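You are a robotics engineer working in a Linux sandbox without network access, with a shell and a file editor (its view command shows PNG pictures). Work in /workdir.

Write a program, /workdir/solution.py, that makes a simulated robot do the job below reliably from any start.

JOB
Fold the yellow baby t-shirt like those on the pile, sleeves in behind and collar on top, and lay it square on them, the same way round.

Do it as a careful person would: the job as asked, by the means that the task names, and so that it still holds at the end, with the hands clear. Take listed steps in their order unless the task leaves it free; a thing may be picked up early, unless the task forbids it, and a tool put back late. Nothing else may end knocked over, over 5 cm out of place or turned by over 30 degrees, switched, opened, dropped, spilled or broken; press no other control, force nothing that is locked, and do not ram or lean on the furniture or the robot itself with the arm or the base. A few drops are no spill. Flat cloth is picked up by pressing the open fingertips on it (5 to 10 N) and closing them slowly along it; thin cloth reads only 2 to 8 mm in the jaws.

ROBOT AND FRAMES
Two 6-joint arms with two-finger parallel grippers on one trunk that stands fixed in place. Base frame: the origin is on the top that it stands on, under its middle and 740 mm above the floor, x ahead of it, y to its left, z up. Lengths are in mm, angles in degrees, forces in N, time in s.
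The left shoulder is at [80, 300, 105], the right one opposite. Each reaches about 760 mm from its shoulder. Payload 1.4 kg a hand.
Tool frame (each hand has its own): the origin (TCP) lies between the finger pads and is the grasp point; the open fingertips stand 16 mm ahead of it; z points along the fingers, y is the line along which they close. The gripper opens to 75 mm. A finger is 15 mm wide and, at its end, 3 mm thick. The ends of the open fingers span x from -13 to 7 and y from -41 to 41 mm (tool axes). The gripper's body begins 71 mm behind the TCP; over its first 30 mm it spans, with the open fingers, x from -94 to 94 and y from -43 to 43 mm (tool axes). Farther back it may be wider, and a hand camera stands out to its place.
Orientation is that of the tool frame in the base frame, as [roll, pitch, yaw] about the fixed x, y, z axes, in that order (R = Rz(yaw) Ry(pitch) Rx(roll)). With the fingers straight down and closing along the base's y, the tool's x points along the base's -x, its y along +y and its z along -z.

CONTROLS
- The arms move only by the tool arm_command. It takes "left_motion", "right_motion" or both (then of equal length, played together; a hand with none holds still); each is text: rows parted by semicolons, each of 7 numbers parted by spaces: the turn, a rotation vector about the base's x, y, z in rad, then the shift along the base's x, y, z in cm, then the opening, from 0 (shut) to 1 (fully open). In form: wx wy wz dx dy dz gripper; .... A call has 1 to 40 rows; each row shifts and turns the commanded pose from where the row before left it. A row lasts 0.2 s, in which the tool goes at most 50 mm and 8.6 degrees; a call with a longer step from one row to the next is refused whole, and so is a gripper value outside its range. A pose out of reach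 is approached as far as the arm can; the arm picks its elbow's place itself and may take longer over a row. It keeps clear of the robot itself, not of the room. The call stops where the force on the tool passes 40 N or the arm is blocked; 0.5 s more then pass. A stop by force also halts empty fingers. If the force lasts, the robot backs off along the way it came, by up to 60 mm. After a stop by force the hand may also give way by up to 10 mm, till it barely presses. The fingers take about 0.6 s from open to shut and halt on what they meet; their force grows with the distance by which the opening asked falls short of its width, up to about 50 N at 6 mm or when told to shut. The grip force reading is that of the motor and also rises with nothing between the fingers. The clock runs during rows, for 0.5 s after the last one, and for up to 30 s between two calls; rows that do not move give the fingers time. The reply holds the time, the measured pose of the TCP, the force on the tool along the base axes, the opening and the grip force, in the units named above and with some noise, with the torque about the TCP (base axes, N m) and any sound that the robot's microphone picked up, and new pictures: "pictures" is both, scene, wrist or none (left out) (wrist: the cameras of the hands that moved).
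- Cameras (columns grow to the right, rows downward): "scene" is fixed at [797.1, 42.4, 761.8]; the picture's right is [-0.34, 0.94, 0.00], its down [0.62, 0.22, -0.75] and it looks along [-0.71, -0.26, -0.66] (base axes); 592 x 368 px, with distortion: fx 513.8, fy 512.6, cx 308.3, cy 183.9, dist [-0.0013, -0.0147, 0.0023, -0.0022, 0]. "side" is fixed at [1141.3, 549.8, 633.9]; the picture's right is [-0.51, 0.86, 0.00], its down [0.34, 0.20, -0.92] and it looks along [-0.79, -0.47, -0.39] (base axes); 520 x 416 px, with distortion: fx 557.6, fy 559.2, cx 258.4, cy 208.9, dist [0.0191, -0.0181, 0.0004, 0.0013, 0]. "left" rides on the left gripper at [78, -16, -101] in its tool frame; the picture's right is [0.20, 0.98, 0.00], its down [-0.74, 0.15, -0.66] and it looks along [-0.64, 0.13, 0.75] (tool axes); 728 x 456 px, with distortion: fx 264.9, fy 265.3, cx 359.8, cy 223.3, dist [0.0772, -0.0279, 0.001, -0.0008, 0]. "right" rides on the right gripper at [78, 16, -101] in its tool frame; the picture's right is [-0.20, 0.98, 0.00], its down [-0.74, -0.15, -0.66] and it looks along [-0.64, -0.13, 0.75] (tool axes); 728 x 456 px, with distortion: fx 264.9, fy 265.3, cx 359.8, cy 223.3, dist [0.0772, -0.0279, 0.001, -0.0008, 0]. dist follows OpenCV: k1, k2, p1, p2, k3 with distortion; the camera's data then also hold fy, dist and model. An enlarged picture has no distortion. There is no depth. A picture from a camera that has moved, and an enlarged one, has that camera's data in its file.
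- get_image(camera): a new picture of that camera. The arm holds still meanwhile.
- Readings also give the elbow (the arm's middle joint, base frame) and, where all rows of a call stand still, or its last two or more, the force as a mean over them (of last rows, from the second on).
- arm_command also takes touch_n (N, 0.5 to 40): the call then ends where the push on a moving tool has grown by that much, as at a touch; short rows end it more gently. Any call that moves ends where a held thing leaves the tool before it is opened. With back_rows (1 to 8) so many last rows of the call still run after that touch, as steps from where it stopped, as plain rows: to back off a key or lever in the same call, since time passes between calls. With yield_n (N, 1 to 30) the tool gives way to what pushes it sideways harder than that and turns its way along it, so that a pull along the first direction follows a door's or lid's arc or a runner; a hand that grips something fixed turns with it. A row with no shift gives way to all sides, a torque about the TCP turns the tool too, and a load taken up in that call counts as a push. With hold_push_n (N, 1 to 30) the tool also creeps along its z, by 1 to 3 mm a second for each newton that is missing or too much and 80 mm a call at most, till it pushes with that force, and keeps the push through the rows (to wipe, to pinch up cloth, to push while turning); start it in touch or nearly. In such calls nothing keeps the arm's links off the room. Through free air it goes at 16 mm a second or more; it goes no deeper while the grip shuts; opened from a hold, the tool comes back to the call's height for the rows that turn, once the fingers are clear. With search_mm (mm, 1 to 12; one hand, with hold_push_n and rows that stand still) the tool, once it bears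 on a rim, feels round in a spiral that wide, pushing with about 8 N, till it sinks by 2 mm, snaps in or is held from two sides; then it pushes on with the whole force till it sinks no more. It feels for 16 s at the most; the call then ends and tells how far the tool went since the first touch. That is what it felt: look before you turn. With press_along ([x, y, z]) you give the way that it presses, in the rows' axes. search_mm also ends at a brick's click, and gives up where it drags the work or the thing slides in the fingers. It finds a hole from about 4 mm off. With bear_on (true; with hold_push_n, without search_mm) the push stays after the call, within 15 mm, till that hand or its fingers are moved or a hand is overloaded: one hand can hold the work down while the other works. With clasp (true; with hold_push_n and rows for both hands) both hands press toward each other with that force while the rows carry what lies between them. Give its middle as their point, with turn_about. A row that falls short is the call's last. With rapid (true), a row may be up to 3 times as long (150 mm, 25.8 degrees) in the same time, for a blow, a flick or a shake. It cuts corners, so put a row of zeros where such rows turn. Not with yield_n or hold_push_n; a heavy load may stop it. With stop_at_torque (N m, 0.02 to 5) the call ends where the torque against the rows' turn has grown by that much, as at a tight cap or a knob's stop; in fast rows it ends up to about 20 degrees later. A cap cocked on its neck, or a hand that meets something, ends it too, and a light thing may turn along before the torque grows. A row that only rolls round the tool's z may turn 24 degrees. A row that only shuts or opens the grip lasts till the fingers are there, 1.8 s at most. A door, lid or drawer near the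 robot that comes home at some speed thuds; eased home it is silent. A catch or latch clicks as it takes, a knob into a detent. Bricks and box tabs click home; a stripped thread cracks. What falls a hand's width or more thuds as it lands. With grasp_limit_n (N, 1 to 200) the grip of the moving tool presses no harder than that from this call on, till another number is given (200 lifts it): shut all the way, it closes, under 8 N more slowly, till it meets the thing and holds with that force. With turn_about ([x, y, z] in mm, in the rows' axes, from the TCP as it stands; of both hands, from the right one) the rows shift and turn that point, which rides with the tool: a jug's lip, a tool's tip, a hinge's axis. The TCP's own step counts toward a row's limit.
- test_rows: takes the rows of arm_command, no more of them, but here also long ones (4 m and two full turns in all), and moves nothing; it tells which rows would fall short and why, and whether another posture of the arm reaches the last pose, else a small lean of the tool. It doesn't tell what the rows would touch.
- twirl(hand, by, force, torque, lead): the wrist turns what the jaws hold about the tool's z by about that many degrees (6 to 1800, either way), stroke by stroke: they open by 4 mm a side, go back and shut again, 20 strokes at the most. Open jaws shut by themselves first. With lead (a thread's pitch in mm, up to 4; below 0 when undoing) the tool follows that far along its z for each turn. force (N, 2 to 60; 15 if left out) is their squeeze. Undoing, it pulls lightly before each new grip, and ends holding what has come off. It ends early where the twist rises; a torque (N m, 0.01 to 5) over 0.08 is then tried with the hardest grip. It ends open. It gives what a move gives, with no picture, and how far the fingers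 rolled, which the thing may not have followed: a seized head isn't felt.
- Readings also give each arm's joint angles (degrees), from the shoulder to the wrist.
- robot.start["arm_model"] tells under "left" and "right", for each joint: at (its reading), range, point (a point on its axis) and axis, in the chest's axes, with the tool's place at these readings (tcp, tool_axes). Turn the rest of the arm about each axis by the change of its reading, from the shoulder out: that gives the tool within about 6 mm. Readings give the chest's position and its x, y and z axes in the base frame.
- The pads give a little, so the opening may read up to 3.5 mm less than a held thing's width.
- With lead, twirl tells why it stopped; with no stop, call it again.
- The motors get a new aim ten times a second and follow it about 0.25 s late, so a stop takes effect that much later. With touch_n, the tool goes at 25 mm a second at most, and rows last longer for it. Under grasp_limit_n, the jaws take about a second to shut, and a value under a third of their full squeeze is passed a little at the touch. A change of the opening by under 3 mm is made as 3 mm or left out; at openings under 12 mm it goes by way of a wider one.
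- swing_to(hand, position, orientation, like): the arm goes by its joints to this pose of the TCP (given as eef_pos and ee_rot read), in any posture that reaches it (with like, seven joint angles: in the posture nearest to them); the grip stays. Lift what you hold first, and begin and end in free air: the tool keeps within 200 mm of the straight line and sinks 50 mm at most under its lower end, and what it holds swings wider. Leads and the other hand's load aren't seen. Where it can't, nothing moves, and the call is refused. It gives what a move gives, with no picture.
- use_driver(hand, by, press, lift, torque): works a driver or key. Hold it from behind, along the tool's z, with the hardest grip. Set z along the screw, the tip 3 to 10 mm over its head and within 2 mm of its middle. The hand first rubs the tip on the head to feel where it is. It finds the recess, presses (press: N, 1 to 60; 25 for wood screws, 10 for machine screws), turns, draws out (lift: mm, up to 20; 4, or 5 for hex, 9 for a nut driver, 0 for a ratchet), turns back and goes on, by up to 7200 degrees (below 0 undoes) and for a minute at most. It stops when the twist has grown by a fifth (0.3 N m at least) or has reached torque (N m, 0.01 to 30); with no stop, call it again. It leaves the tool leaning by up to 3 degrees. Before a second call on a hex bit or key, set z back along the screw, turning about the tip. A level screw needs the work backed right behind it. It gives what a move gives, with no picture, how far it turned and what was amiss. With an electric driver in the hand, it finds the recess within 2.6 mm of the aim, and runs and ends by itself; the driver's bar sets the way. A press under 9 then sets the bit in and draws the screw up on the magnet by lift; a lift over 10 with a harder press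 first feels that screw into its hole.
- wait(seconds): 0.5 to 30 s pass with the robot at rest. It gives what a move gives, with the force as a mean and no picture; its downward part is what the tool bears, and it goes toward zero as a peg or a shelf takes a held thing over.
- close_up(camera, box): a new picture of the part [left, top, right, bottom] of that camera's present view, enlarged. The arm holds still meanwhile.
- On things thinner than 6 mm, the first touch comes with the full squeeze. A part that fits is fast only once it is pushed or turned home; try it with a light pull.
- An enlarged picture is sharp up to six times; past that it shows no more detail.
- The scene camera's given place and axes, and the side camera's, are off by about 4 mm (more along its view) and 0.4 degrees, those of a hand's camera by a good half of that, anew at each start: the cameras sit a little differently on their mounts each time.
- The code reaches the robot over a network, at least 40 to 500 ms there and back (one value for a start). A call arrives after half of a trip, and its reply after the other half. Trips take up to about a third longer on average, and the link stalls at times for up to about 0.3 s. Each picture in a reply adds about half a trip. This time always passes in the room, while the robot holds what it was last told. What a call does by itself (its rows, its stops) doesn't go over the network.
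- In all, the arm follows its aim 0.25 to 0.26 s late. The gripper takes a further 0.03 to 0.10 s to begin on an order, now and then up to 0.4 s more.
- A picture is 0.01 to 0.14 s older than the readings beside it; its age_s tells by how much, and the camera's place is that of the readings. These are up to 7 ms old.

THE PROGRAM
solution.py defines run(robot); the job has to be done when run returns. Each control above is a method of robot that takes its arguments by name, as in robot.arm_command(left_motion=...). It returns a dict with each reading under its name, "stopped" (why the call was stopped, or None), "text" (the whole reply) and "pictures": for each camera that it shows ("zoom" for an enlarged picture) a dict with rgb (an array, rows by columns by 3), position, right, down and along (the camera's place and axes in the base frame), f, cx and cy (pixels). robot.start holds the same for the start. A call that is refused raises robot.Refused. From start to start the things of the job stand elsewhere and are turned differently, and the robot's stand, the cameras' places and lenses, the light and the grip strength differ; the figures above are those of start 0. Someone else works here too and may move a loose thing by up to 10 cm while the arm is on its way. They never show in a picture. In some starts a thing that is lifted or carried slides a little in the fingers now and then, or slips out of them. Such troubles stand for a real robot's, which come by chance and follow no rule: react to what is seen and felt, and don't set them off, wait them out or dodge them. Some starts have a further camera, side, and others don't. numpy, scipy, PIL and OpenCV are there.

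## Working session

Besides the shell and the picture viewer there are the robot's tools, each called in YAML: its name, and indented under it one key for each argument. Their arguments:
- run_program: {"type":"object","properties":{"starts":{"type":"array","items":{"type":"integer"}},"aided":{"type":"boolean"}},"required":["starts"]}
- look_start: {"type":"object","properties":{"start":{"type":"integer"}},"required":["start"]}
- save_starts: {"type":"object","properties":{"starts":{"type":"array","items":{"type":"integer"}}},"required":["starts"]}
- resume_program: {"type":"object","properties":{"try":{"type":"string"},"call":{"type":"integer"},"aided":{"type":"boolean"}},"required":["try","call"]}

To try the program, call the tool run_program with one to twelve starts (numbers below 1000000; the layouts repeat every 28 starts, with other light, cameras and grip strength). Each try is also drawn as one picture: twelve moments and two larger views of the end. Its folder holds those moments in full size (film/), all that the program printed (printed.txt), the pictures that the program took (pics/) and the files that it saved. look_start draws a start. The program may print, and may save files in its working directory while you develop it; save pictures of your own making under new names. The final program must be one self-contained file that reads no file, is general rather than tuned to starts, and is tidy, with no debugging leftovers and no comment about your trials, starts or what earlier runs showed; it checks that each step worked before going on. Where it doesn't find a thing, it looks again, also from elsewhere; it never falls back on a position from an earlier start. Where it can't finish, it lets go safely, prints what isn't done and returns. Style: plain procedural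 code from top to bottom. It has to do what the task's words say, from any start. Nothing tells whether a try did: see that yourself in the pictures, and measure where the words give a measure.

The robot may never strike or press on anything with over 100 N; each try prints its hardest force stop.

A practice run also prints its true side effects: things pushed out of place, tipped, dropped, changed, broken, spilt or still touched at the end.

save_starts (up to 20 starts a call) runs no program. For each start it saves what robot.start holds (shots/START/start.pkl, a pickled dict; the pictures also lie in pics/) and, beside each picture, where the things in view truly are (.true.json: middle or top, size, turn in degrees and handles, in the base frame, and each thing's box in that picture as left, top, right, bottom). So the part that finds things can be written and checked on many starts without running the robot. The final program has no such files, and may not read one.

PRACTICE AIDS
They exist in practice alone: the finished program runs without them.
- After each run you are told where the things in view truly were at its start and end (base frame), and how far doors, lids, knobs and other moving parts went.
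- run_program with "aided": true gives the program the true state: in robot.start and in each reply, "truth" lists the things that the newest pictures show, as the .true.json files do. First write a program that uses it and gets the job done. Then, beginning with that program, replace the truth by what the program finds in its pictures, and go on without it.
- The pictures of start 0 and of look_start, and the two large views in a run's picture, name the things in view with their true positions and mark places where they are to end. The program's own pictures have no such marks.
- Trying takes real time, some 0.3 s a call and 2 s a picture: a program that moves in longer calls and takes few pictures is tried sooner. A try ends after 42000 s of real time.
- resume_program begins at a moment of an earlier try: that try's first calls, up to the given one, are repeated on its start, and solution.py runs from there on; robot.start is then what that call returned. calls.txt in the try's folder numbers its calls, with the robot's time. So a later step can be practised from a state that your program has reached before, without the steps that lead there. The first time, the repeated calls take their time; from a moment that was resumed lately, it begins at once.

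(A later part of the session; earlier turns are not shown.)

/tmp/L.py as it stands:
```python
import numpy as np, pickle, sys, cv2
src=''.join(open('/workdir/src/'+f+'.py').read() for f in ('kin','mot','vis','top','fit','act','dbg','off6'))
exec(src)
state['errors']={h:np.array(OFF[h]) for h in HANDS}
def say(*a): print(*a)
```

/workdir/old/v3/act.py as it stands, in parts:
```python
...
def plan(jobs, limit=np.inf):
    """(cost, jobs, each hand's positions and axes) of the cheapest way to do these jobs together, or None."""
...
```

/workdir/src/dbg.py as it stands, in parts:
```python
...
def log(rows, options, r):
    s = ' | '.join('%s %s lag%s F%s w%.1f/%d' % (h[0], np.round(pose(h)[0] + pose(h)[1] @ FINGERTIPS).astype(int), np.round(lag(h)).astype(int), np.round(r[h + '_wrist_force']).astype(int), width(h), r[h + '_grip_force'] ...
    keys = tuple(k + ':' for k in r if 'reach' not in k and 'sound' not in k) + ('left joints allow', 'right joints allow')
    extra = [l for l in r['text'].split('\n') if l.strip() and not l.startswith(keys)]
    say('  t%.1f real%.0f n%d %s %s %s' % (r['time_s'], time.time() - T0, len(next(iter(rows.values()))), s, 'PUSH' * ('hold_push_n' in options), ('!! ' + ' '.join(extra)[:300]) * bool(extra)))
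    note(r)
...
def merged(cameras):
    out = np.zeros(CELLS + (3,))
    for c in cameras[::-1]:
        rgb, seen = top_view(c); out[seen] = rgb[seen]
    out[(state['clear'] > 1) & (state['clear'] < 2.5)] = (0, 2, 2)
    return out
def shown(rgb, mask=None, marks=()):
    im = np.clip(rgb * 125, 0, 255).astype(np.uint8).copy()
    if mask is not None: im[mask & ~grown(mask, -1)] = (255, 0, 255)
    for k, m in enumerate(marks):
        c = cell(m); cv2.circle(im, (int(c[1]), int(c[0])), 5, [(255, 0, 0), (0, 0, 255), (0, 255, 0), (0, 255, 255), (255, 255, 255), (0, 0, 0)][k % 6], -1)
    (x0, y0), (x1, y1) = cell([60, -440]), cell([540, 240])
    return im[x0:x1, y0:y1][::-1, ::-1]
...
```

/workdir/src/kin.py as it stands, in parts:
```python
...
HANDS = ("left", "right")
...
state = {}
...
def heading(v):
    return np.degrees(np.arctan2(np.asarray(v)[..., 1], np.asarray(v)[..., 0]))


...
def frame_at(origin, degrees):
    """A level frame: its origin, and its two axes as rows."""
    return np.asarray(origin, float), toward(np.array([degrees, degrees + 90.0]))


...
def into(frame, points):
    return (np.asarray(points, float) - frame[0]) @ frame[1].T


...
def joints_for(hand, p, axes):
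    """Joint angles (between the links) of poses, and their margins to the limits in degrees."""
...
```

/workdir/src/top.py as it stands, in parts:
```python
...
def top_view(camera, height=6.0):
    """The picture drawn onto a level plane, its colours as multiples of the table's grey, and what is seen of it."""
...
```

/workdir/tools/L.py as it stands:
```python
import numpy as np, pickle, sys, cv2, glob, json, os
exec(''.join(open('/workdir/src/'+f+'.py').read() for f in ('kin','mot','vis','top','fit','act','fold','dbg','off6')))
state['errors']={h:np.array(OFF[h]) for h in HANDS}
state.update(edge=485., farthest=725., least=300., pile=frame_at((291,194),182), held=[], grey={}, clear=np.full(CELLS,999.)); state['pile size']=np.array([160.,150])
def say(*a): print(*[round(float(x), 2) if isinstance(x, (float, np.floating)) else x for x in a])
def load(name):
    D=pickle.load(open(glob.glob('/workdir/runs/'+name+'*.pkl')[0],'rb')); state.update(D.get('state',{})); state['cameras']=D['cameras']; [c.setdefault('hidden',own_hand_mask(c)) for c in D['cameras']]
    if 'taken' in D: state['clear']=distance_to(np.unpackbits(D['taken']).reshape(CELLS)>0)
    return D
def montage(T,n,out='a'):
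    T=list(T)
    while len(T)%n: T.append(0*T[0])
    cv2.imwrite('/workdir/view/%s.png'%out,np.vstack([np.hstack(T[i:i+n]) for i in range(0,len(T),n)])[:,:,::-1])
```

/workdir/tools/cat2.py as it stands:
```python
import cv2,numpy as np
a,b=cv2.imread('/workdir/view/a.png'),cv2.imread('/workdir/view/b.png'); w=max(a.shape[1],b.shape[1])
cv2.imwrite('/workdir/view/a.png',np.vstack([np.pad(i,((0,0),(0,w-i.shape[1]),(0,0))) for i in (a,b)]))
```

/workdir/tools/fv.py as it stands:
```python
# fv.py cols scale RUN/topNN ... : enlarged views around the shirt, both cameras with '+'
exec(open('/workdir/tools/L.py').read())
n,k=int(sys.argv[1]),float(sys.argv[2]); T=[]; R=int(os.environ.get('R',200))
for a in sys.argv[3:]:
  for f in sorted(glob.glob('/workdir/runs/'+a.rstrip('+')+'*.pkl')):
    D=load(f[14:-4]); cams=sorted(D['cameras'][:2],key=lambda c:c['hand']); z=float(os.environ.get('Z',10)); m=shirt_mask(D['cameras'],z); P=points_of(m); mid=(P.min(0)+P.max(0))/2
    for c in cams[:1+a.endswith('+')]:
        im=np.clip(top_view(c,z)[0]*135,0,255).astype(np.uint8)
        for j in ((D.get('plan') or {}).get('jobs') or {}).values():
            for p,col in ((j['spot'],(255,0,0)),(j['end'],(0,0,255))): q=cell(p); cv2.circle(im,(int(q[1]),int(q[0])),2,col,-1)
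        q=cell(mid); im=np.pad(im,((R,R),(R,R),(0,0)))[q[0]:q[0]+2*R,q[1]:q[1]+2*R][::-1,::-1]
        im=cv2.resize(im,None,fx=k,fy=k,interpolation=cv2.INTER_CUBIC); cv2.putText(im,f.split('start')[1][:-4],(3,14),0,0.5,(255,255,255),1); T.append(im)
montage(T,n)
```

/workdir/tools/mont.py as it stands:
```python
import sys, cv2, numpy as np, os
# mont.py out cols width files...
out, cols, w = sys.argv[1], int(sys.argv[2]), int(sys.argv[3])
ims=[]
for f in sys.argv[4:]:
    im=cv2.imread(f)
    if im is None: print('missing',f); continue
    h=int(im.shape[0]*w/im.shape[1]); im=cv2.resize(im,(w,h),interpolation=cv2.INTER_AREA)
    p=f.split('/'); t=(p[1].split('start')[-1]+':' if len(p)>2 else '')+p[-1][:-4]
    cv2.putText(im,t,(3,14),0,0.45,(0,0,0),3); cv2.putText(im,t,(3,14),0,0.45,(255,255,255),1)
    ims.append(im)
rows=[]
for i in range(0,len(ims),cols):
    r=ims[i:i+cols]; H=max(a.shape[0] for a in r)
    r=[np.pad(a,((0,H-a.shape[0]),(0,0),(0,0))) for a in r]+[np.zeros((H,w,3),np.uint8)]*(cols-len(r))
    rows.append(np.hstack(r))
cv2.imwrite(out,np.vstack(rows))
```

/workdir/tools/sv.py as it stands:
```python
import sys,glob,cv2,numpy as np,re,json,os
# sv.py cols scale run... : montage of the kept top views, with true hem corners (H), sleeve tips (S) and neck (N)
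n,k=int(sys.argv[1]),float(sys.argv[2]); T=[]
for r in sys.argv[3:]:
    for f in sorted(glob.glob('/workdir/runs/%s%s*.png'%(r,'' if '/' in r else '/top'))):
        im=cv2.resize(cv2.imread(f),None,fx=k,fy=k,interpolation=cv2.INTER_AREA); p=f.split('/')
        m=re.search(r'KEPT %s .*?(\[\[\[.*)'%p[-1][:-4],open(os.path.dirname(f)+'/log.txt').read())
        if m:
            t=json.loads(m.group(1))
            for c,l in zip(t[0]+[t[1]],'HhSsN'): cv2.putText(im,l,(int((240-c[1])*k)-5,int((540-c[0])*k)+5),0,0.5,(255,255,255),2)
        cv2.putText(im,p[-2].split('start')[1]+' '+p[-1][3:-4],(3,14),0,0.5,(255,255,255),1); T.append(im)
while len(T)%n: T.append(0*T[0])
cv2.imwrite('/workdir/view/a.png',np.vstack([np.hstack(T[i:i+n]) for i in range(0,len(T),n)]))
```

View /workdir/view/a.png

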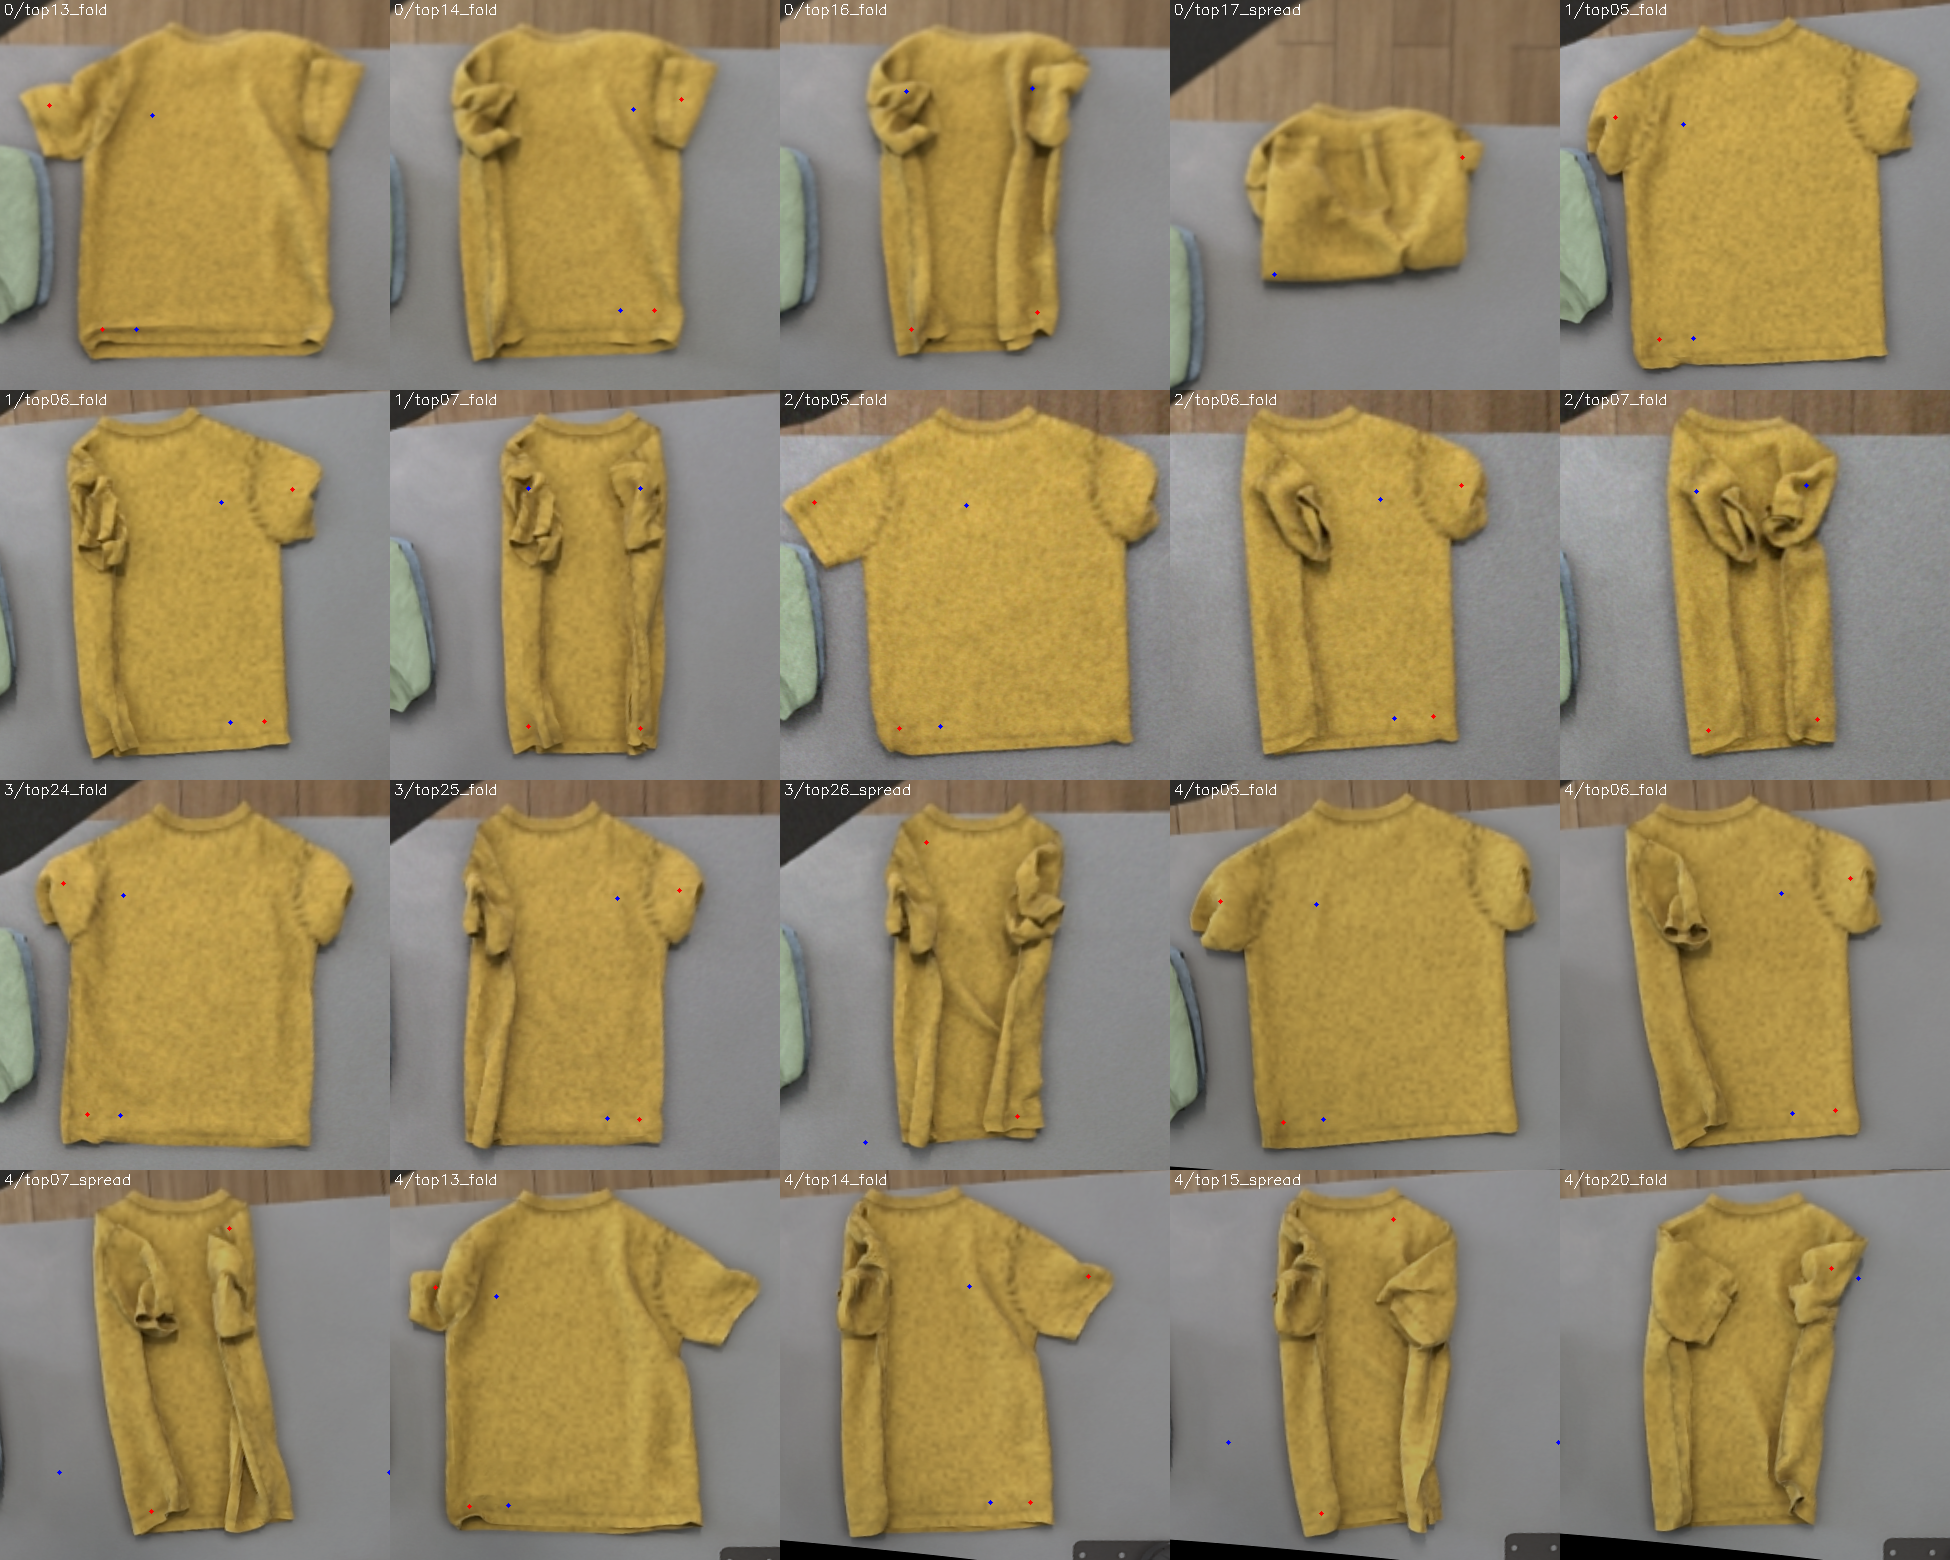

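```bash
cd /workdir; cat > /tmp/s1.py <<'E'
exec(open('/workdir/tools/L.py').read())
import re
for d in sorted(glob.glob('/workdir/runs/%s_start*'%sys.argv[1])):
    L=open(d+'/log.txt').read().split('\n')
    for i,l in enumerate(L):
        if l.startswith('SIDE') and l.endswith('2') and L[i+1].startswith('KEPT'):
            j=next((k for k in range(i,len(L)) if L[k].startswith('  edges')),None)
            if not j or any('MISSED' in x for x in L[i:j]): continue
            prev=next(L[k] for k in range(i,0,-1) if L[k].startswith(('  edges','  flat?')))
            num=lambda s:[float(x) for x in re.findall(r'-?\d+\.?\d*',s)]
            a,b=num(prev),num(L[j]); side=float(l.split()[1])
            if prev.startswith('  edges') and (side>0 or a[10]<110 or a[12]<112): continue
            D=pickle.load(open(d+'/'+L[i+1].split()[1]+'.pkl','rb')); state.update(D['state']); plan=D['plan']; fr=frame_at(a[:2],a[2])
            k=next(k for k in range(i,j) if 'PUSH' in L[k])
            s='%2s/%s %+d hem(%d,%d) shift %+3d %+.0f° '%(d.split('start')[1],L[i+1].split()[1][3:5],side,a[0],a[1],side*(b[1]-a[1]),side*(b[2]-a[2]))
            for n in (0,1):
                h=[h for h in plan['jobs'] if plan['jobs'][h]['number']==n][0]; job=plan['jobs'][h]
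                def tip(k):
                    m=re.search(r' %s \[([^\]]*)\] lag\[([^\]]*)\] F\[[^\]]*\] w([\d.]+)'%h[0],L[k]); p=num(m.group(1)); return side*into(fr,p[:2])[1],p[2],float(m.group(3))
                v0=side*into(fr,job['spot'])[1]; ax=plan['routes'][h][1]
                s+='| %s spot %d pre %+d shut %+d z%d w%.1f end %d%+d lean %d yaw %+d tilt %d '%(h[0],v0,tip(k-1)[0]-v0,tip(k)[0]-v0,tip(k)[1],tip(k+1)[2],side*into(fr,job['end'])[1],tip(k+1)[0]-side*into(fr,job['end'])[1],np.degrees(np.arcsin(ax[2][2,0])),(heading(ax[2][:,1])-a[2])%180-90,np.degrees(np.arcsin(side*ax[-5][:2,2]@fr[1][1])))
            e=b[3:10] if side>0 else b[10:17]
            print(s,'=>',np.array(e))
E
python3 /tmp/s1.py 053 | sort -k2,2 -s
```

```text
 0/13 +1 hem(153,-79) shift  +2 -0° | l spot 100 pre +23 shut +5 z-3 w3.1 end 67-5 lean 9 yaw +13 tilt 19 | r spot 154 pre +18 shut +8 z-3 w1.8 end 50-10 lean -20 yaw +5 tilt 30  => [83. 88. 91. 90. 89. 97. 95.]
 1/05 +1 hem(155,-56) shift  +2 +0° | l spot 102 pre +21 shut +4 z-3 w3.6 end 68-5 lean 10 yaw +11 tilt 24 | r spot 138 pre +19 shut +7 z1 w2.8 end 70-10 lean -24 yaw +7 tilt 30  => [74. 79. 81. 83. 81. 79. 83.]
11/06 +1 hem(135,-42) shift  +4 -1° | r spot 101 pre +24 shut +10 z-3 w2.2 end 66-9 lean 2 yaw +2 tilt 33 | l spot 123 pre +19 shut +2 z-4 w4.3 end 81-2 lean -5 yaw -18 tilt 23  => [ 79.  81.  83.  83.  90. 101.  95.]
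11/14 +1 hem(130,-49) shift  +1 +0° | l spot 97 pre +20 shut +3 z-3 w3.8 end 71-6 lean 3 yaw +13 tilt 22 | r spot 148 pre +24 shut +11 z0 w4.0 end 57-5 lean -29 yaw +8 tilt 31  => [116. 117. 102.  92.  82.  88. 104.]
11/22 +1 hem(131,-39) shift  +3 -0° | r spot 97 pre +20 shut +10 z-3 w2.8 end 72-10 lean 2 yaw +0 tilt 35 | l spot 128 pre +22 shut +6 z-5 w3.8 end 78-4 lean -11 yaw -12 tilt 20  => [82. 86. 87. 87. 87. 91. 88.]
12/05 +1 hem(140,-87) shift  -6 +3° | r spot 100 pre +21 shut +10 z-3 w3.6 end 67-14 lean -4 yaw -12 tilt 30 | l spot 120 pre +21 shut +5 z-7 w2.9 end 84-9 lean 1 yaw -1 tilt 22  => [79. 75. 75. 72. 70. 89. 96.]
12/15 +1 hem(113,-88) shift  +7 -3° | l spot 103 pre +22 shut +1 z-3 w3.2 end 65-5 lean -1 yaw +0 tilt 14 | r spot 171 pre +22 shut +9 z-3 w2.9 end 37-7 lean 13 yaw -7 tilt 31  => [71. 78. 81. 85. 90. 95. 97.]
14/12 +1 hem(132,-58) shift  +2 -0° | r spot 101 pre +21 shut +6 z-3 w3.5 end 67-7 lean -2 yaw -7 tilt 34 | l spot 133 pre +21 shut +4 z1 w2.3 end 71-1 lean -1 yaw -2 tilt 15  => [75. 74. 75. 75. 75. 92. 75.]
14/21 +1 hem(125,-44) shift  -1 +0° | r spot 98 pre +20 shut +5 z-3 w2.3 end 69-8 lean -2 yaw -7 tilt 35 | l spot 131 pre +22 shut +5 z2 w3.5 end 74+0 lean -8 yaw -7 tilt 16  => [80. 84. 85. 85. 80. 98. 75.]
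18/11 +1 hem(171,-73) shift  +0 +0° | l spot 89 pre +22 shut +4 z-5 w3.1 end 78-3 lean 10 yaw +8 tilt 24 | r spot 124 pre +18 shut +7 z0 w3.7 end 81-9 lean -21 yaw +6 tilt 30  => [106. 113. 114. 103.  90.  95. 109.]
18/21 +1 hem(163,-79) shift  +3 -1° | r spot 100 pre +18 shut +6 z-1 w2.0 end 68-12 lean 6 yaw -9 tilt 30 | l spot 126 pre +20 shut +6 z-8 w4.1 end 75-3 lean -7 yaw +1 tilt 21  => [ 80.  80.  83.  92. 104. 124. 125.]
19/18 +1 hem(136,-60) shift  +0 +0° | l spot 89 pre +21 shut +3 z-3 w3.8 end 78-4 lean 4 yaw +8 tilt 23 | r spot 132 pre +22 shut +7 z0 w4.6 end 69-4 lean -23 yaw +0 tilt 32  => [82. 87. 87. 87. 86. 84. 82.]
 2/05 +1 hem(143,-53) shift  +7 -0° | l spot 104 pre +21 shut +4 z-2 w2.3 end 64-4 lean 7 yaw +15 tilt 20 | r spot 177 pre +17 shut +10 z-2 w2.3 end 25-4 lean -28 yaw +22 tilt 31  => [66. 67. 68. 71. 71. 72. 69.]
 2/17 +1 hem(141,-40) shift  +4 -0° | l spot 98 pre +20 shut +1 z-3 w3.2 end 71-4 lean 6 yaw +8 tilt 23 | r spot 154 pre +16 shut +6 z-3 w3.6 end 50-5 lean -27 yaw +9 tilt 30  => [73. 79. 79. 80. 76. 86. 90.]
21/12 +1 hem(173,-47) shift  -9 +2° | l spot 96 pre +22 shut +1 z-4 w2.2 end 72-4 lean 11 yaw +6 tilt 28 | r spot 136 pre +22 shut +10 z1 w4.1 end 69-8 lean -25 yaw +16 tilt 30  => [82. 86. 88. 86. 81. 83. 83.]
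 3/24 +1 hem(194,-49) shift  +1 +0° | l spot 101 pre +20 shut +1 z-4 w3.4 end 67-2 lean 8 yaw +7 tilt 29 | r spot 133 pre +20 shut +10 z-2 w4.6 end 72-10 lean -28 yaw +15 tilt 30  => [72. 73. 74. 71. 69. 75. 75.]
 4/05 +1 hem(130,-47) shift  +2 +0° | l spot 104 pre +20 shut +4 z-3 w3.0 end 64-3 lean 4 yaw +16 tilt 22 | r spot 152 pre +16 shut +5 z0 w4.0 end 55-4 lean -26 yaw +1 tilt 31  => [60. 65. 73. 77. 80. 81. 82.]
 4/13 +1 hem(116,-50) shift  +1 -1° | r spot 103 pre +21 shut +8 z-2 w2.2 end 64-11 lean -5 yaw -1 tilt 33 | l spot 133 pre +18 shut +2 z-3 w3.5 end 72-6 lean -9 yaw -14 tilt 24  => [77. 81. 82. 81. 83. 84. 78.]
 4/18 +1 hem(111,-46) shift  -1 +0° | r spot 95 pre +21 shut +9 z-1 w2.8 end 73-8 lean -6 yaw +2 tilt 36 | l spot 161 pre +21 shut +5 z-5 w3.2 end 46-2 lean -6 yaw -3 tilt 8  => [85. 90. 92. 92. 89. 90. 82.]
 7/05 +1 hem(113,-77) shift  -1 -0° | r spot 100 pre +21 shut +8 z0 w2.6 end 68-9 lean -9 yaw -6 tilt 33 | l spot 135 pre +22 shut +13 z-2 w4.6 end 67-6 lean 1 yaw -4 tilt 14  => [73. 77. 79. 80. 78. 26. 39.]
 0/15 -1 hem(152,-78) shift +12 -2° | r spot 102 pre +12 shut +8 z-2 w3.5 end 65-2 lean 30 yaw -29 tilt 30 | l spot 126 pre +10 shut +8 z6 w4.9 end 78-5 lean -42 yaw -27 tilt 31  => [75. 78. 77. 80. 81. 92. 97.]
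 1/06 -1 hem(153,-54) shift  +3 +2° | r spot 101 pre +19 shut +6 z-4 w3.6 end 67+0 lean 4 yaw -29 tilt 30 | l spot 138 pre +18 shut +13 z2 w4.0 end 67-6 lean -42 yaw -20 tilt 31  => [69. 74. 76. 75. 78. 79. 77.]
11/23 -1 hem(128,-36) shift  +1 +2° | r spot 98 pre +25 shut +9 z-3 w2.2 end 70-2 lean 3 yaw -15 tilt 27 | l spot 124 pre +19 shut +11 z2 w3.6 end 80-10 lean -36 yaw -17 tilt 31  => [118. 109. 101.  90.  83.  98. 107.]
12/06 -1 hem(136,-93) shift +12 -3° | l spot 101 pre +11 shut +5 z3 w3.6 end 67-6 lean -37 yaw +28 tilt 33 | r spot 161 pre +22 shut +5 z-2 w4.3 end 44-2 lean -17 yaw +0 tilt 22  => [77. 56. 62. 71. 78. 89. 98.]
14/15 -1 hem(134,-72) shift +25 -5° | l spot 102 pre +11 shut +5 z6 w4.1 end 67-7 lean -30 yaw +28 tilt 31 | r spot 153 pre +20 shut +6 z-5 w3.8 end 52+0 lean -15 yaw +1 tilt 22  => [60. 49. 51. 61. 73. 86. 94.]
14/22 -1 hem(122,-45) shift +11 -2° | r spot 99 pre +19 shut +4 z-2 w2.3 end 69-3 lean 0 yaw -16 tilt 26 | l spot 120 pre +15 shut +8 z9 w4.1 end 84-7 lean -38 yaw -15 tilt 30  => [ 80.  81.  87.  92.  95. 106. 116.]
19/19 -1 hem(135,-60) shift +13 -2° | r spot 92 pre +17 shut +5 z-2 w3.4 end 77-2 lean 14 yaw -25 tilt 30 | l spot 138 pre +17 shut +11 z4 w4.6 end 68-11 lean -40 yaw -21 tilt 31  => [75. 75. 77. 77. 70. 96. 85.]
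 2/06 -1 hem(143,-46) shift  +6 -0° | r spot 104 pre +19 shut +3 z-4 w3.5 end 65-3 lean 0 yaw -22 tilt 29 | l spot 143 pre +16 shut +9 z4 w4.5 end 62-9 lean -42 yaw -21 tilt 31  => [77. 77. 78. 78. 75. 84. 94.]
 2/18 -1 hem(142,-36) shift  +3 -1° | r spot 96 pre +19 shut +4 z-3 w2.9 end 71-3 lean 5 yaw -14 tilt 30 | l spot 134 pre +18 shut +11 z4 w3.0 end 70-10 lean -39 yaw -19 tilt 30  => [113. 114. 115.  98.  91. 111. 102.]
 2/19 -1 hem(140,-39) shift  +8 -2° | l spot 92 pre +14 shut +4 z-2 w3.8 end 77-12 lean 0 yaw +12 tilt 30 | r spot 92 pre +21 shut +8 z-9 w2.2 end 113-5 lean -1 yaw -10 tilt 29  => [ 75.  77.  93. 105. 130. 134. 122.]
21/13 -1 hem(169,-56) shift  +4 +2° | r spot 101 pre +20 shut +5 z-4 w3.0 end 66-1 lean 6 yaw -24 tilt 30 | l spot 138 pre +20 shut +14 z3 w3.0 end 66-11 lean -42 yaw -23 tilt 30  => [88. 89. 90. 92. 92. 91. 96.]
 3/25 -1 hem(194,-48) shift +18 -4° | l spot 100 pre +17 shut +6 z-2 w3.1 end 68-8 lean -1 yaw +0 tilt 30 | r spot 133 pre +22 shut +4 z-3 w3.6 end 72-3 lean -30 yaw +4 tilt 23  => [ 69.  69.  70.  76.  83.  96. 100.]
 4/06 -1 hem(125,-45) shift  +7 +1° | r spot 105 pre +19 shut +3 z-3 w2.8 end 62+1 lean 3 yaw -27 tilt 22 | l spot 137 pre +10 shut +5 z3 w4.8 end 68-6 lean -37 yaw -18 tilt 30  => [101.  95.  88.  82.  75.  77.  76.]
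 4/14 -1 hem(111,-49) shift +23 -5° | l spot 104 pre +10 shut +2 z-1 w3.2 end 64-12 lean 2 yaw +6 tilt 30 | r spot 162 pre +18 shut +3 z-4 w2.5 end 43-4 lean -17 yaw +20 tilt 29  => [63. 61. 70. 85. 90. 98. 99.]
 4/19 -1 hem(109,-47) shift  +6 -1° | r spot 102 pre +13 shut +3 z-3 w2.5 end 66-1 lean 6 yaw -29 tilt 26 | l spot 126 pre +14 shut +9 z4 w3.5 end 79-7 lean -38 yaw -13 tilt 31  => [ 76.  80.  81.  89.  91. 105. 117.]
 7/17 -1 hem(129,-88) shift +16 -4° | l spot 95 pre +13 shut +11 z5 w3.0 end 74-4 lean -36 yaw +29 tilt 30 | r spot 134 pre +18 shut +2 z-3 w4.0 end 73-3 lean -4 yaw -27 tilt 31  => [ 77.  71.  71.  68.  78.  94. 103.]
```

```bash
cd /workdir; R=130 Z=58 python3 tools/fv.py 4 1.8 053_start1/top09 053_start21/top16 053_start2/top09 053_start19/top24; python3 tools/mont.py view/b.png 4 468 $(for s in 1 21 2 19; do ls runs/053_start$s/pics/*zoom.png | tail -1; done); python3 tools/cat2.py; grep -h "KEPT.*_end" runs/053*/log.txt; ls runs/053_start19/top2*.png; python3 - <<'E'
exec(open('/workdir/tools/L.py').read())
D=load('053_start1/top09'); print(state['truth'])
E
```

```text
KEPT top09_end t 299.7 area 26536 cost None [[[272, 150, 42], [275, 239, 42], [298, 224, 60], [297, 125, 44]], [219, 171, 45], 92]
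KEPT top22_end t 626.4 area 26300 cost None [[[282, -144, 2], [374, 28, 4], [327, -48, 12], [289, -93, 2]], [233, -18, 2], 65]
KEPT top24_end t 653.3 area 28452 cost None [[[205, -490, 41], [172, -617, 31], [175, -552, 43], [194, -512, 49]], [223, -569, 15], 81]
KEPT top09_end t 290.8 area 22596 cost None [[[232, 182, 45], [240, 253, 43], [254, 236, 55], [258, 210, 60]], [217, 218, 42], 89]
KEPT top16_end t 515.5 area 28299 cost None [[[318, 148, 49], [304, 292, 12], [287, 260, 41], [290, 189, 41]], [228, 212, 42], 99]
runs/053_start19/top20_fold.png
runs/053_start19/top21_stack.png
runs/053_start19/top22_end.png
runs/053_start19/top23_stack.png
runs/053_start19/top24_end.png
runs/053_start19/top25_spread.png
runs/053_start19/top26_spread.png
runs/053_start19/top27_spread.png
runs/053_start19/top28_spread.png
runs/053_start19/top29_lay_by_hem.png
{'name': 'baby t-shirt', 'centre': [304.0, 187.0, 60.0], 'corners': [[354.0, 275.0, 73.0], [206.0, 248.0, 58.0], [217.0, 97.0, 47.0], [381.0, 118.0, 66.0]], 'top_z': 92.0, 'own_corners': [[272.0, 150.0, 42.0], [275.0, 239.0, 42.0], [298.0, 224.0, 60.0], [297.0, 125.0, 44.0]], 'lies_open': 0.29, 'neck': [219.0, 171.0, 45.0]}
```

View /workdir/view/a.png

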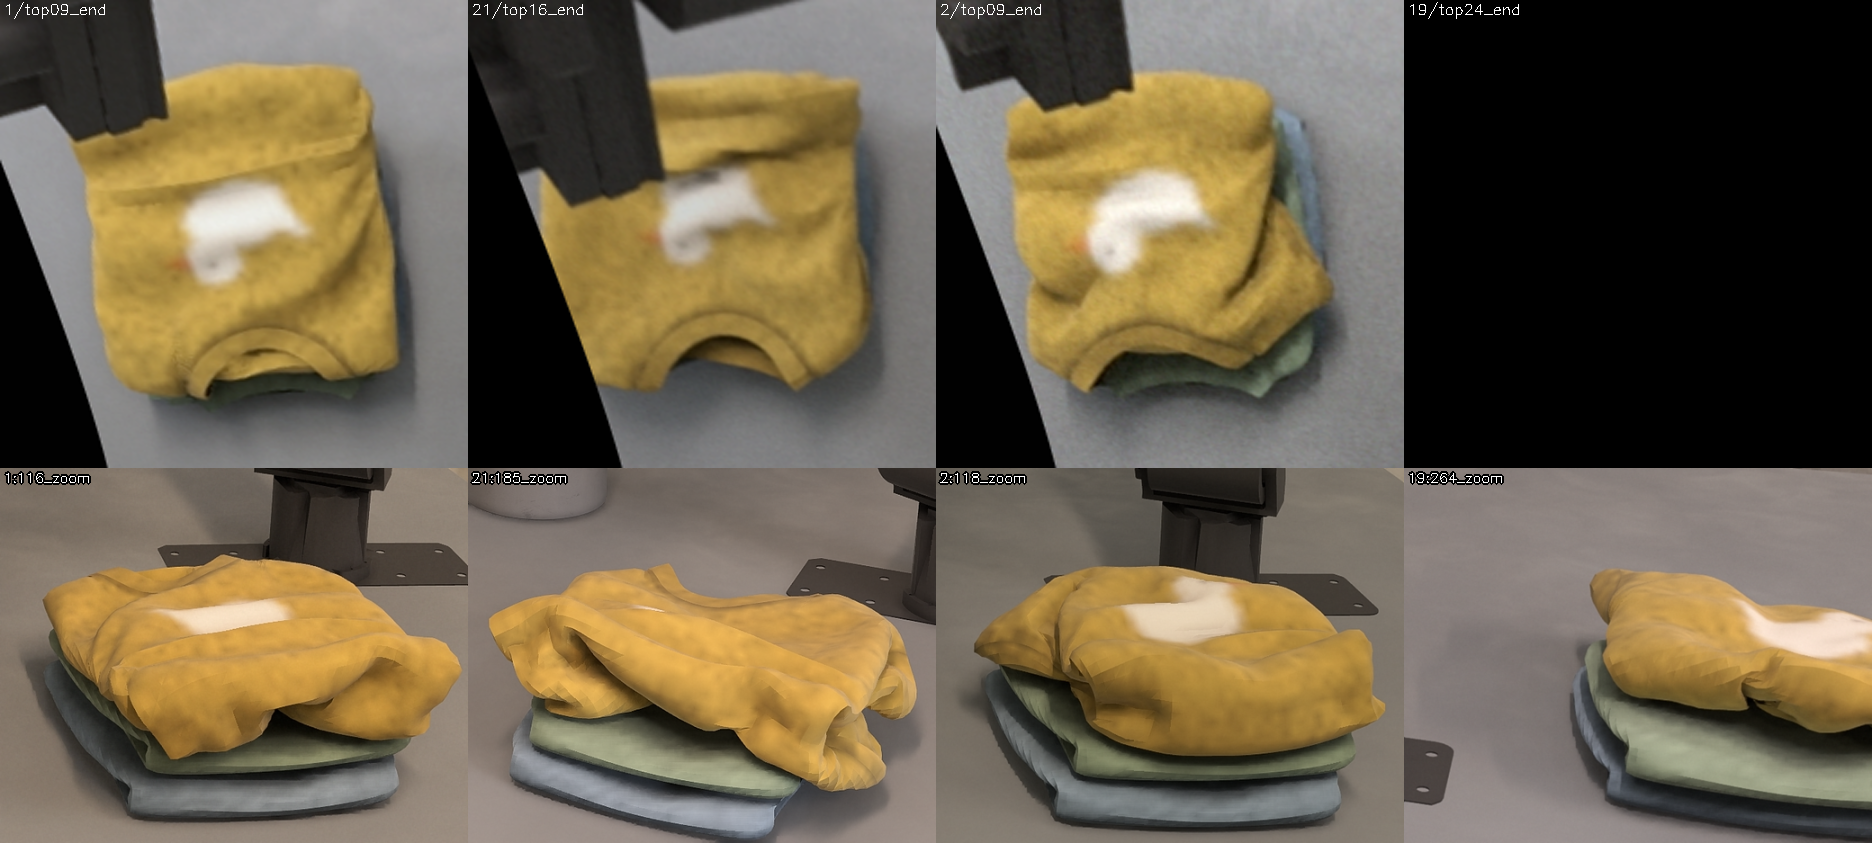

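```bash
cd /workdir
cat > /tmp/v1.py <<'E'
exec(open('/workdir/tools/L.py').read())
T=[]
for name in ('053_start1/top05','053_start1/top06','053_start3/top25','053_start11/top06'):
    D=load(name); plan=D['plan']; base=top_view(D['cameras'][0])[0]; base=merged(D['cameras'])
    Q={h:joints_for(h,plan['routes'][h][0][-5],plan['routes'][h][1][-5])[0] for h in HANDS}
    joints=lambda h:Q[h]
    for h in HANDS:
        c=dict([c for c in D['cameras'] if c['hand']==h][0]); p0,a0=c['tool']; p,a=plan['routes'][h][0][-5],plan['routes'][h][1][-5]
        c.update(position=p+a@a0.T@(c['position']-p0),axes=c['axes']@(a@a0.T).T,tool=(p,a),opening=4.); del c['hidden']
        seen=top_view(c)[1]; T.append(shown(base*(0.35+0.65*seen[...,None]),None,[plan['jobs'][h]['end'],c['position'][:2]])[:,120:610]); print(name,h,c['position'])
montage(T,4)
E
python3 /tmp/v1.py
```

```text
053_start1/top05 left [231.   3. 154.]
053_start1/top05 right [296. -37. 114.]
053_start1/top06 left [293. -48. 101.]
053_start1/top06 right [216. -98. 158.]
053_start3/top25 left [270. -22. 117.]
053_start3/top25 right [339. -57.  99.]
053_start11/top06 left [262.  -0. 109.]
053_start11/top06 right [237. -60. 106.]
```

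View /workdir/view/a.png

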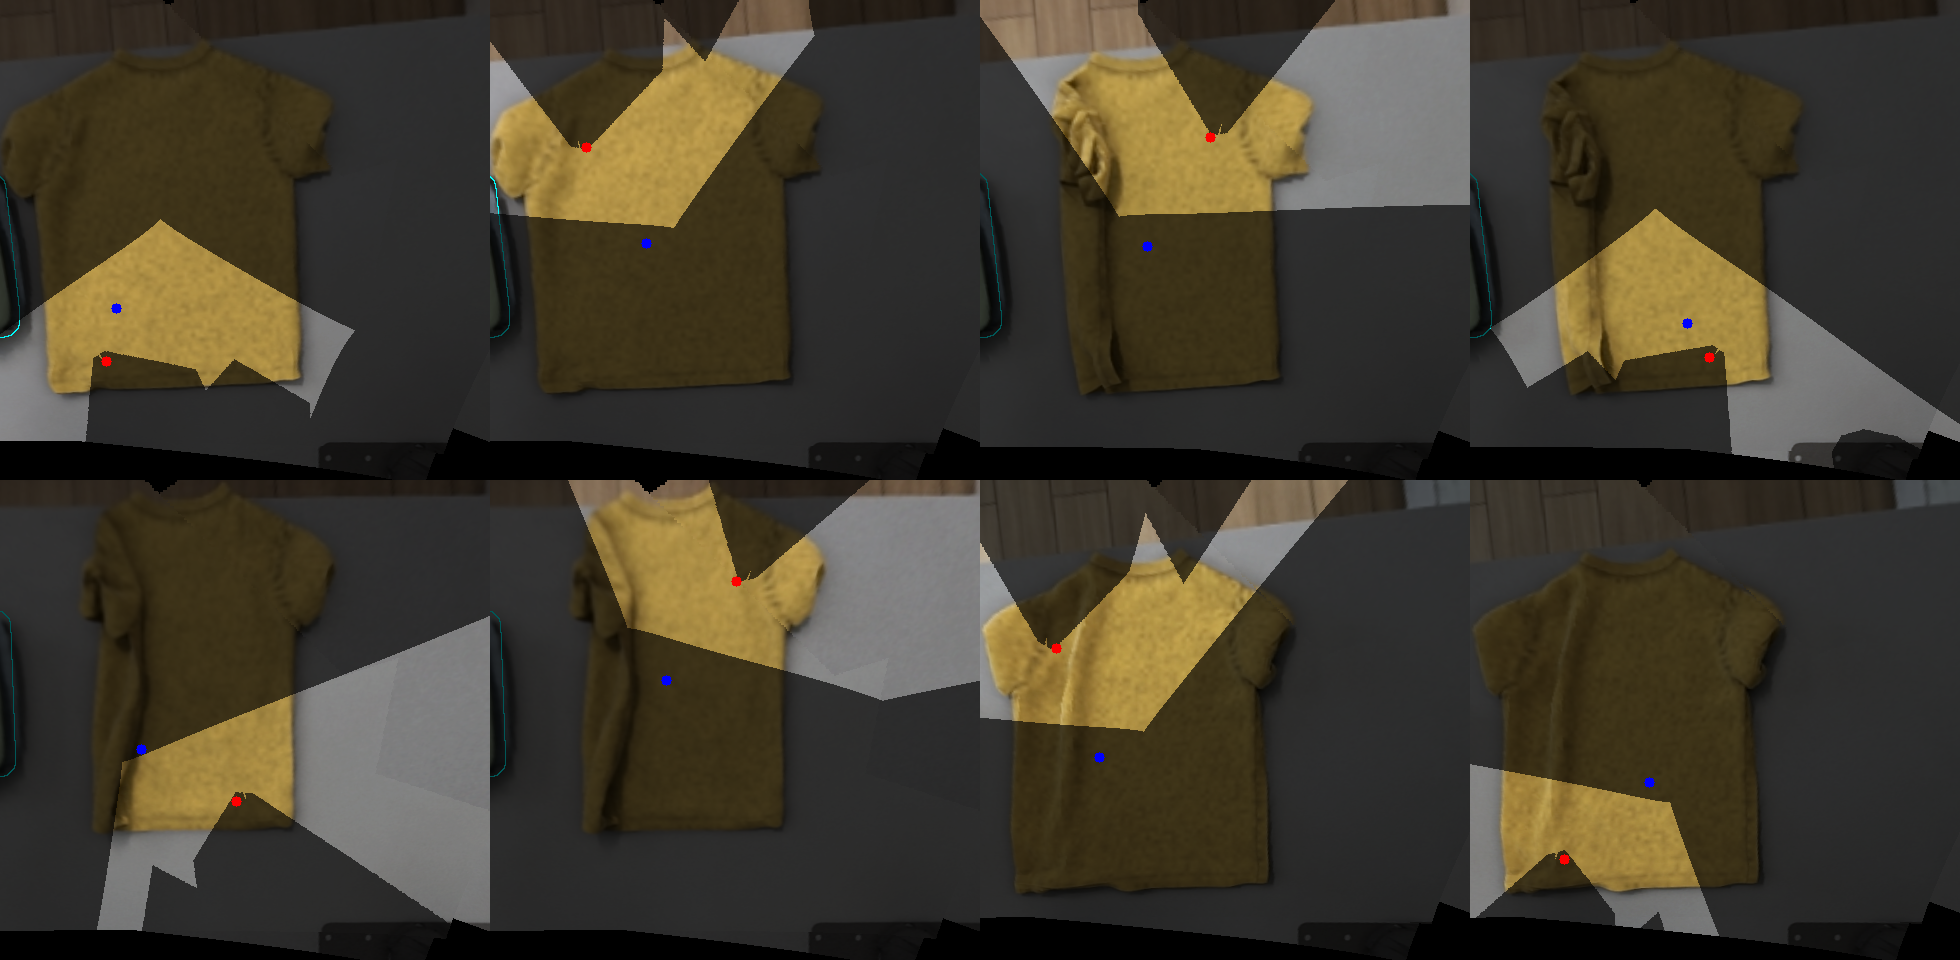

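```bash
cd /workdir; for s in 0 7 19 3 18; do echo == $s; grep -B4 -A0 "MISSED" runs/053_start$s/log.txt | grep -v KEPT | head -9 | cut -c1-170; done; grep -h "leant" runs/053_start{7,19}/log.txt | cut -c1-420 | head -3; grep -h '!!' runs/053_start0/log.txt | cut -c1-330; python3 tools/sv.py 5 0.55 053_start7/top0[4-8] 053_start19/top0[6-9] 053_start19/top14
```

```text
== 0
  t476.0 real2411 n25 l [ 393 -225   83] lag[3 0 0] F[-1  1  0] w44.1/0 | r [ 183 -195   81] lag[ 1 -2  0] F[ 0 -1  1] w43.8/0  
  gone [-6 -3] 476 485
  t477.8 real2413 n2 r [ 183 -209   36] lag[ 2 11 -5] F[-1  4 15] w43.4/0 | l [ 398 -228   35] lag[-1  2 -3] F[-3  7 -1] w44.1/0  
  t479.4 real2419 n2 r [ 182 -210   32] lag[0 0 0] F[ 1  7 19] w43.0/0 | l [ 396 -221   14] lag[0 0 0] F[-1  2 -2] w44.1/0  
MISSED right left
  t480.9 real2425 n3 r [ 183 -206   57] lag[-1 -3  7] F[ 0  1 -1] w43.8/0 | l [ 400 -225   53] lag[-3  4 -8] F[-4  5 -1] w44.1/0  
  t482.2 real2426 n2 r [ 186 -209   35] lag[ 0 16 -4] F[ 0  2 25] w43.4/0 | l [ 394 -215   27] lag[ 3 -6  4] F[ 4 -8  1] w44.1/0  
  t483.8 real2430 n2 r [ 186 -201   27] lag[0 0 0] F[ 1  1 -3] w43.4/0 | l [ 398 -222   26] lag[0 0 0] F[-1  2  0] w44.1/0  
MISSED right left
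== 7
  gone [-3  6] 695 745
  t232.1 real1302 n2 l [ 412 -247   56] lag[-1  5 -5] F[-3  6 -2] w44.5/0 | r [ 180 -352   49] lag[ 2 -4 -2] F[1 0 2] w44.5/0  
  t233.1 real1307 n2 l [ 405 -227    6] lag[ 6 -9  2] F[-4  3  6] w44.5/0 | r [ 181 -355    8] lag[ 3 -4 -3] F[1 2 1] w44.5/0  
  t235.6 real1336 n9 l [ 403 -257    6] lag[-6  4 -5] F[-4  7  4] w1.8/0 | r [ 193 -346   -1] lag[10 -8 -5] F[-3 -3 13] w3.6/10 PUSH 
MISSED left
  t236.8 real1350 n3 l [ 406 -264   38] lag[-3  7  1] F[-2  5 -1] w44.4/0  
  t237.6 real1360 n1 l [ 415 -250   46] lag[-4  4  5] F[ 1 -1  0] w44.4/0  
  t238.7 real1372 n2 l [ 408 -239   22] lag[0 0 0] F[-4  6 -1] w44.4/0  
MISSED left
== 19
  t184.4 real1022 n27 l [364 115  77] lag[2 1 0] F[-2  2 -2] w44.5/0 | r [149  78  75] lag[0 2 0] F[-1 -3  0] w44.1/0  
  gone [0 0] 332 332
  t185.6 real1024 n2 r [149  76  27] lag[ 0  4 -2] F[ 0 -1  1] w44.1/0 | l [358 120  32] lag[ 8 -4 -6] F[-4 -2 22] w44.5/0  
  t186.7 real1028 n2 r [150  84  12] lag[0 0 0] F[ 0  1 -1] w44.1/0 | l [358 120  31] lag[0 0 0] F[-2 -2 18] w44.5/0  
MISSED right left
  t187.9 real1030 n3 r [150  85  43] lag[ 0 -2  0] F[ 0  1 -1] w44.1/0 | l [359 120  54] lag[-1  0  8] F[ 0  0 -1] w44.5/0  
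  t188.7 real1033 n1 r [148  67  27] lag[ 2  8 -2] F[2 4 1] w44.1/0 | l [357 121  21] lag[  8 -10   5] F[-1  1  1] w44.5/0  
  t189.9 real1043 n2 r [150  76  13] lag[0 0 0] F[ 0  1 -1] w44.1/0 | l [368 113   5] lag[0 0 0] F[ 3 -1  1] w44.5/0  
MISSED right left
== 3
  gone [-3  0] 323 323
  t250.7 real1437 n2 r [ 294 -362   47] lag[ 4  0 -1] F[1 0 1] w43.7/0 | l [311  13  47] lag[ 6 -3 -2] F[1 0 1] w43.7/0  
  t251.8 real1442 n2 r [ 300 -363    6] lag[ 1  0 -2] F[-1  0  2] w43.7/0 | l [317   8   4] lag[ 4  0 -1] F[-1  0  2] w43.7/0  
  t254.3 real1470 n9 r [ 295 -350   -4] lag[-5  5 -5] F[ 3 -2  8] w0.0/41 | l [316  -9  -3] lag[ 2 -3 -5] F[-1  4 12] w3.8/9 PUSH 
MISSED right
  t255.7 real1487 n3 r [ 302 -350   28] lag[-7  0  0] F[ 1  0 -1] w43.7/0  
  t256.6 real1500 n1 r [ 301 -360   46] lag[-5  2  0] F[ 0  1 -2] w43.7/0  
  t257.7 real1514 n2 r [ 290 -356    8] lag[ 3  0 -4] F[ 0 -1  0] w43.7/0  
  t260.2 real1545 n9 r [ 282 -340   -5] lag[-1  2 -5] F[ 1 -2  6] w0.0/42 PUSH 
== 18
  gone [ 12 -18] 548 695
  t41.7 real79 n2 r [284 -93  50] lag[ 4  2 -3] F[ 0 -1  1] w44.5/0  
  t42.8 real86 n2 r [289 -89   7] lag[ 2  0 -2] F[ 0 -1  2] w44.5/0  
  t45.2 real114 n9 r [ 293 -100    0] lag[-6 -9 -5] F[ 0  5 10] w1.0/55 PUSH 
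MISSED right
  t46.4 real128 n3 r [298 -97  31] lag[-5 -3  1] F[ 1  0 -1] w43.9/0  
  t47.2 real134 n1 r [290 -91  49] lag[-4 -4 -2] F[-2 -3  0] w43.9/0  
  t48.2 real140 n2 r [ 280 -101   10] lag[ 3  3 -5] F[1 0 3] w43.9/0  
  t50.6 real165 n9 r [ 281 -114    1] lag[-2 -6 -5] F[ 0  4 11] w0.0/41 PUSH 
  t209.3 real1247 n17 l [223  60  21] lag[-32  -3  -4] F[14 -7 15] w15.6/54 | r [ 190 -346   12] lag[0 7 5] F[0 1 0] w2.8/11  !! the left upper arm leant on something, up to 14 N
  t433.4 real2579 n17 r [ 209 -237   29] lag[0 0 0] F[-2 -1  0] w2.7/10 | l [235 114  47] lag[0 0 0] F[ 2 -5 11] w9.1/56  !! the left upper arm leant on something, up to 30 N
  t434.7 real2591 n2 r [ 189 -238   16] lag[ 0 -2  1] F[2 1 0] w2.7/10 | l [212 103  38] lag[-21  36 -24] F[ 19 -15  22] w14.1/56  !! the left upper arm leant on something, up to 19 N
  t489.7 real2444 n3 r [ 185 -217   64] lag[0 0 0] F[ 0  1 -1] w43.8/0 | l [ 402 -238   38] lag[0 0 0] F[-1  3  2] w44.1/0  !! left hand out of reach, approached as far as the arm can: row 3 (row 3: the arm is stretched; short by 17.0 mm and 0.0 degrees)
  t491.2 real2445 n3 r [ 186 -215   98] lag[0 0 0] F[ 0  0 -1] w43.8/0 | l [ 399 -233   40] lag[0 0 0] F[ 1  1 -1] w44.1/0  !! left hand out of reach, approached as far as the arm can: row 3 (row 3: the arm is stretched; short by 19.0 mm and 0.0 degrees)
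```

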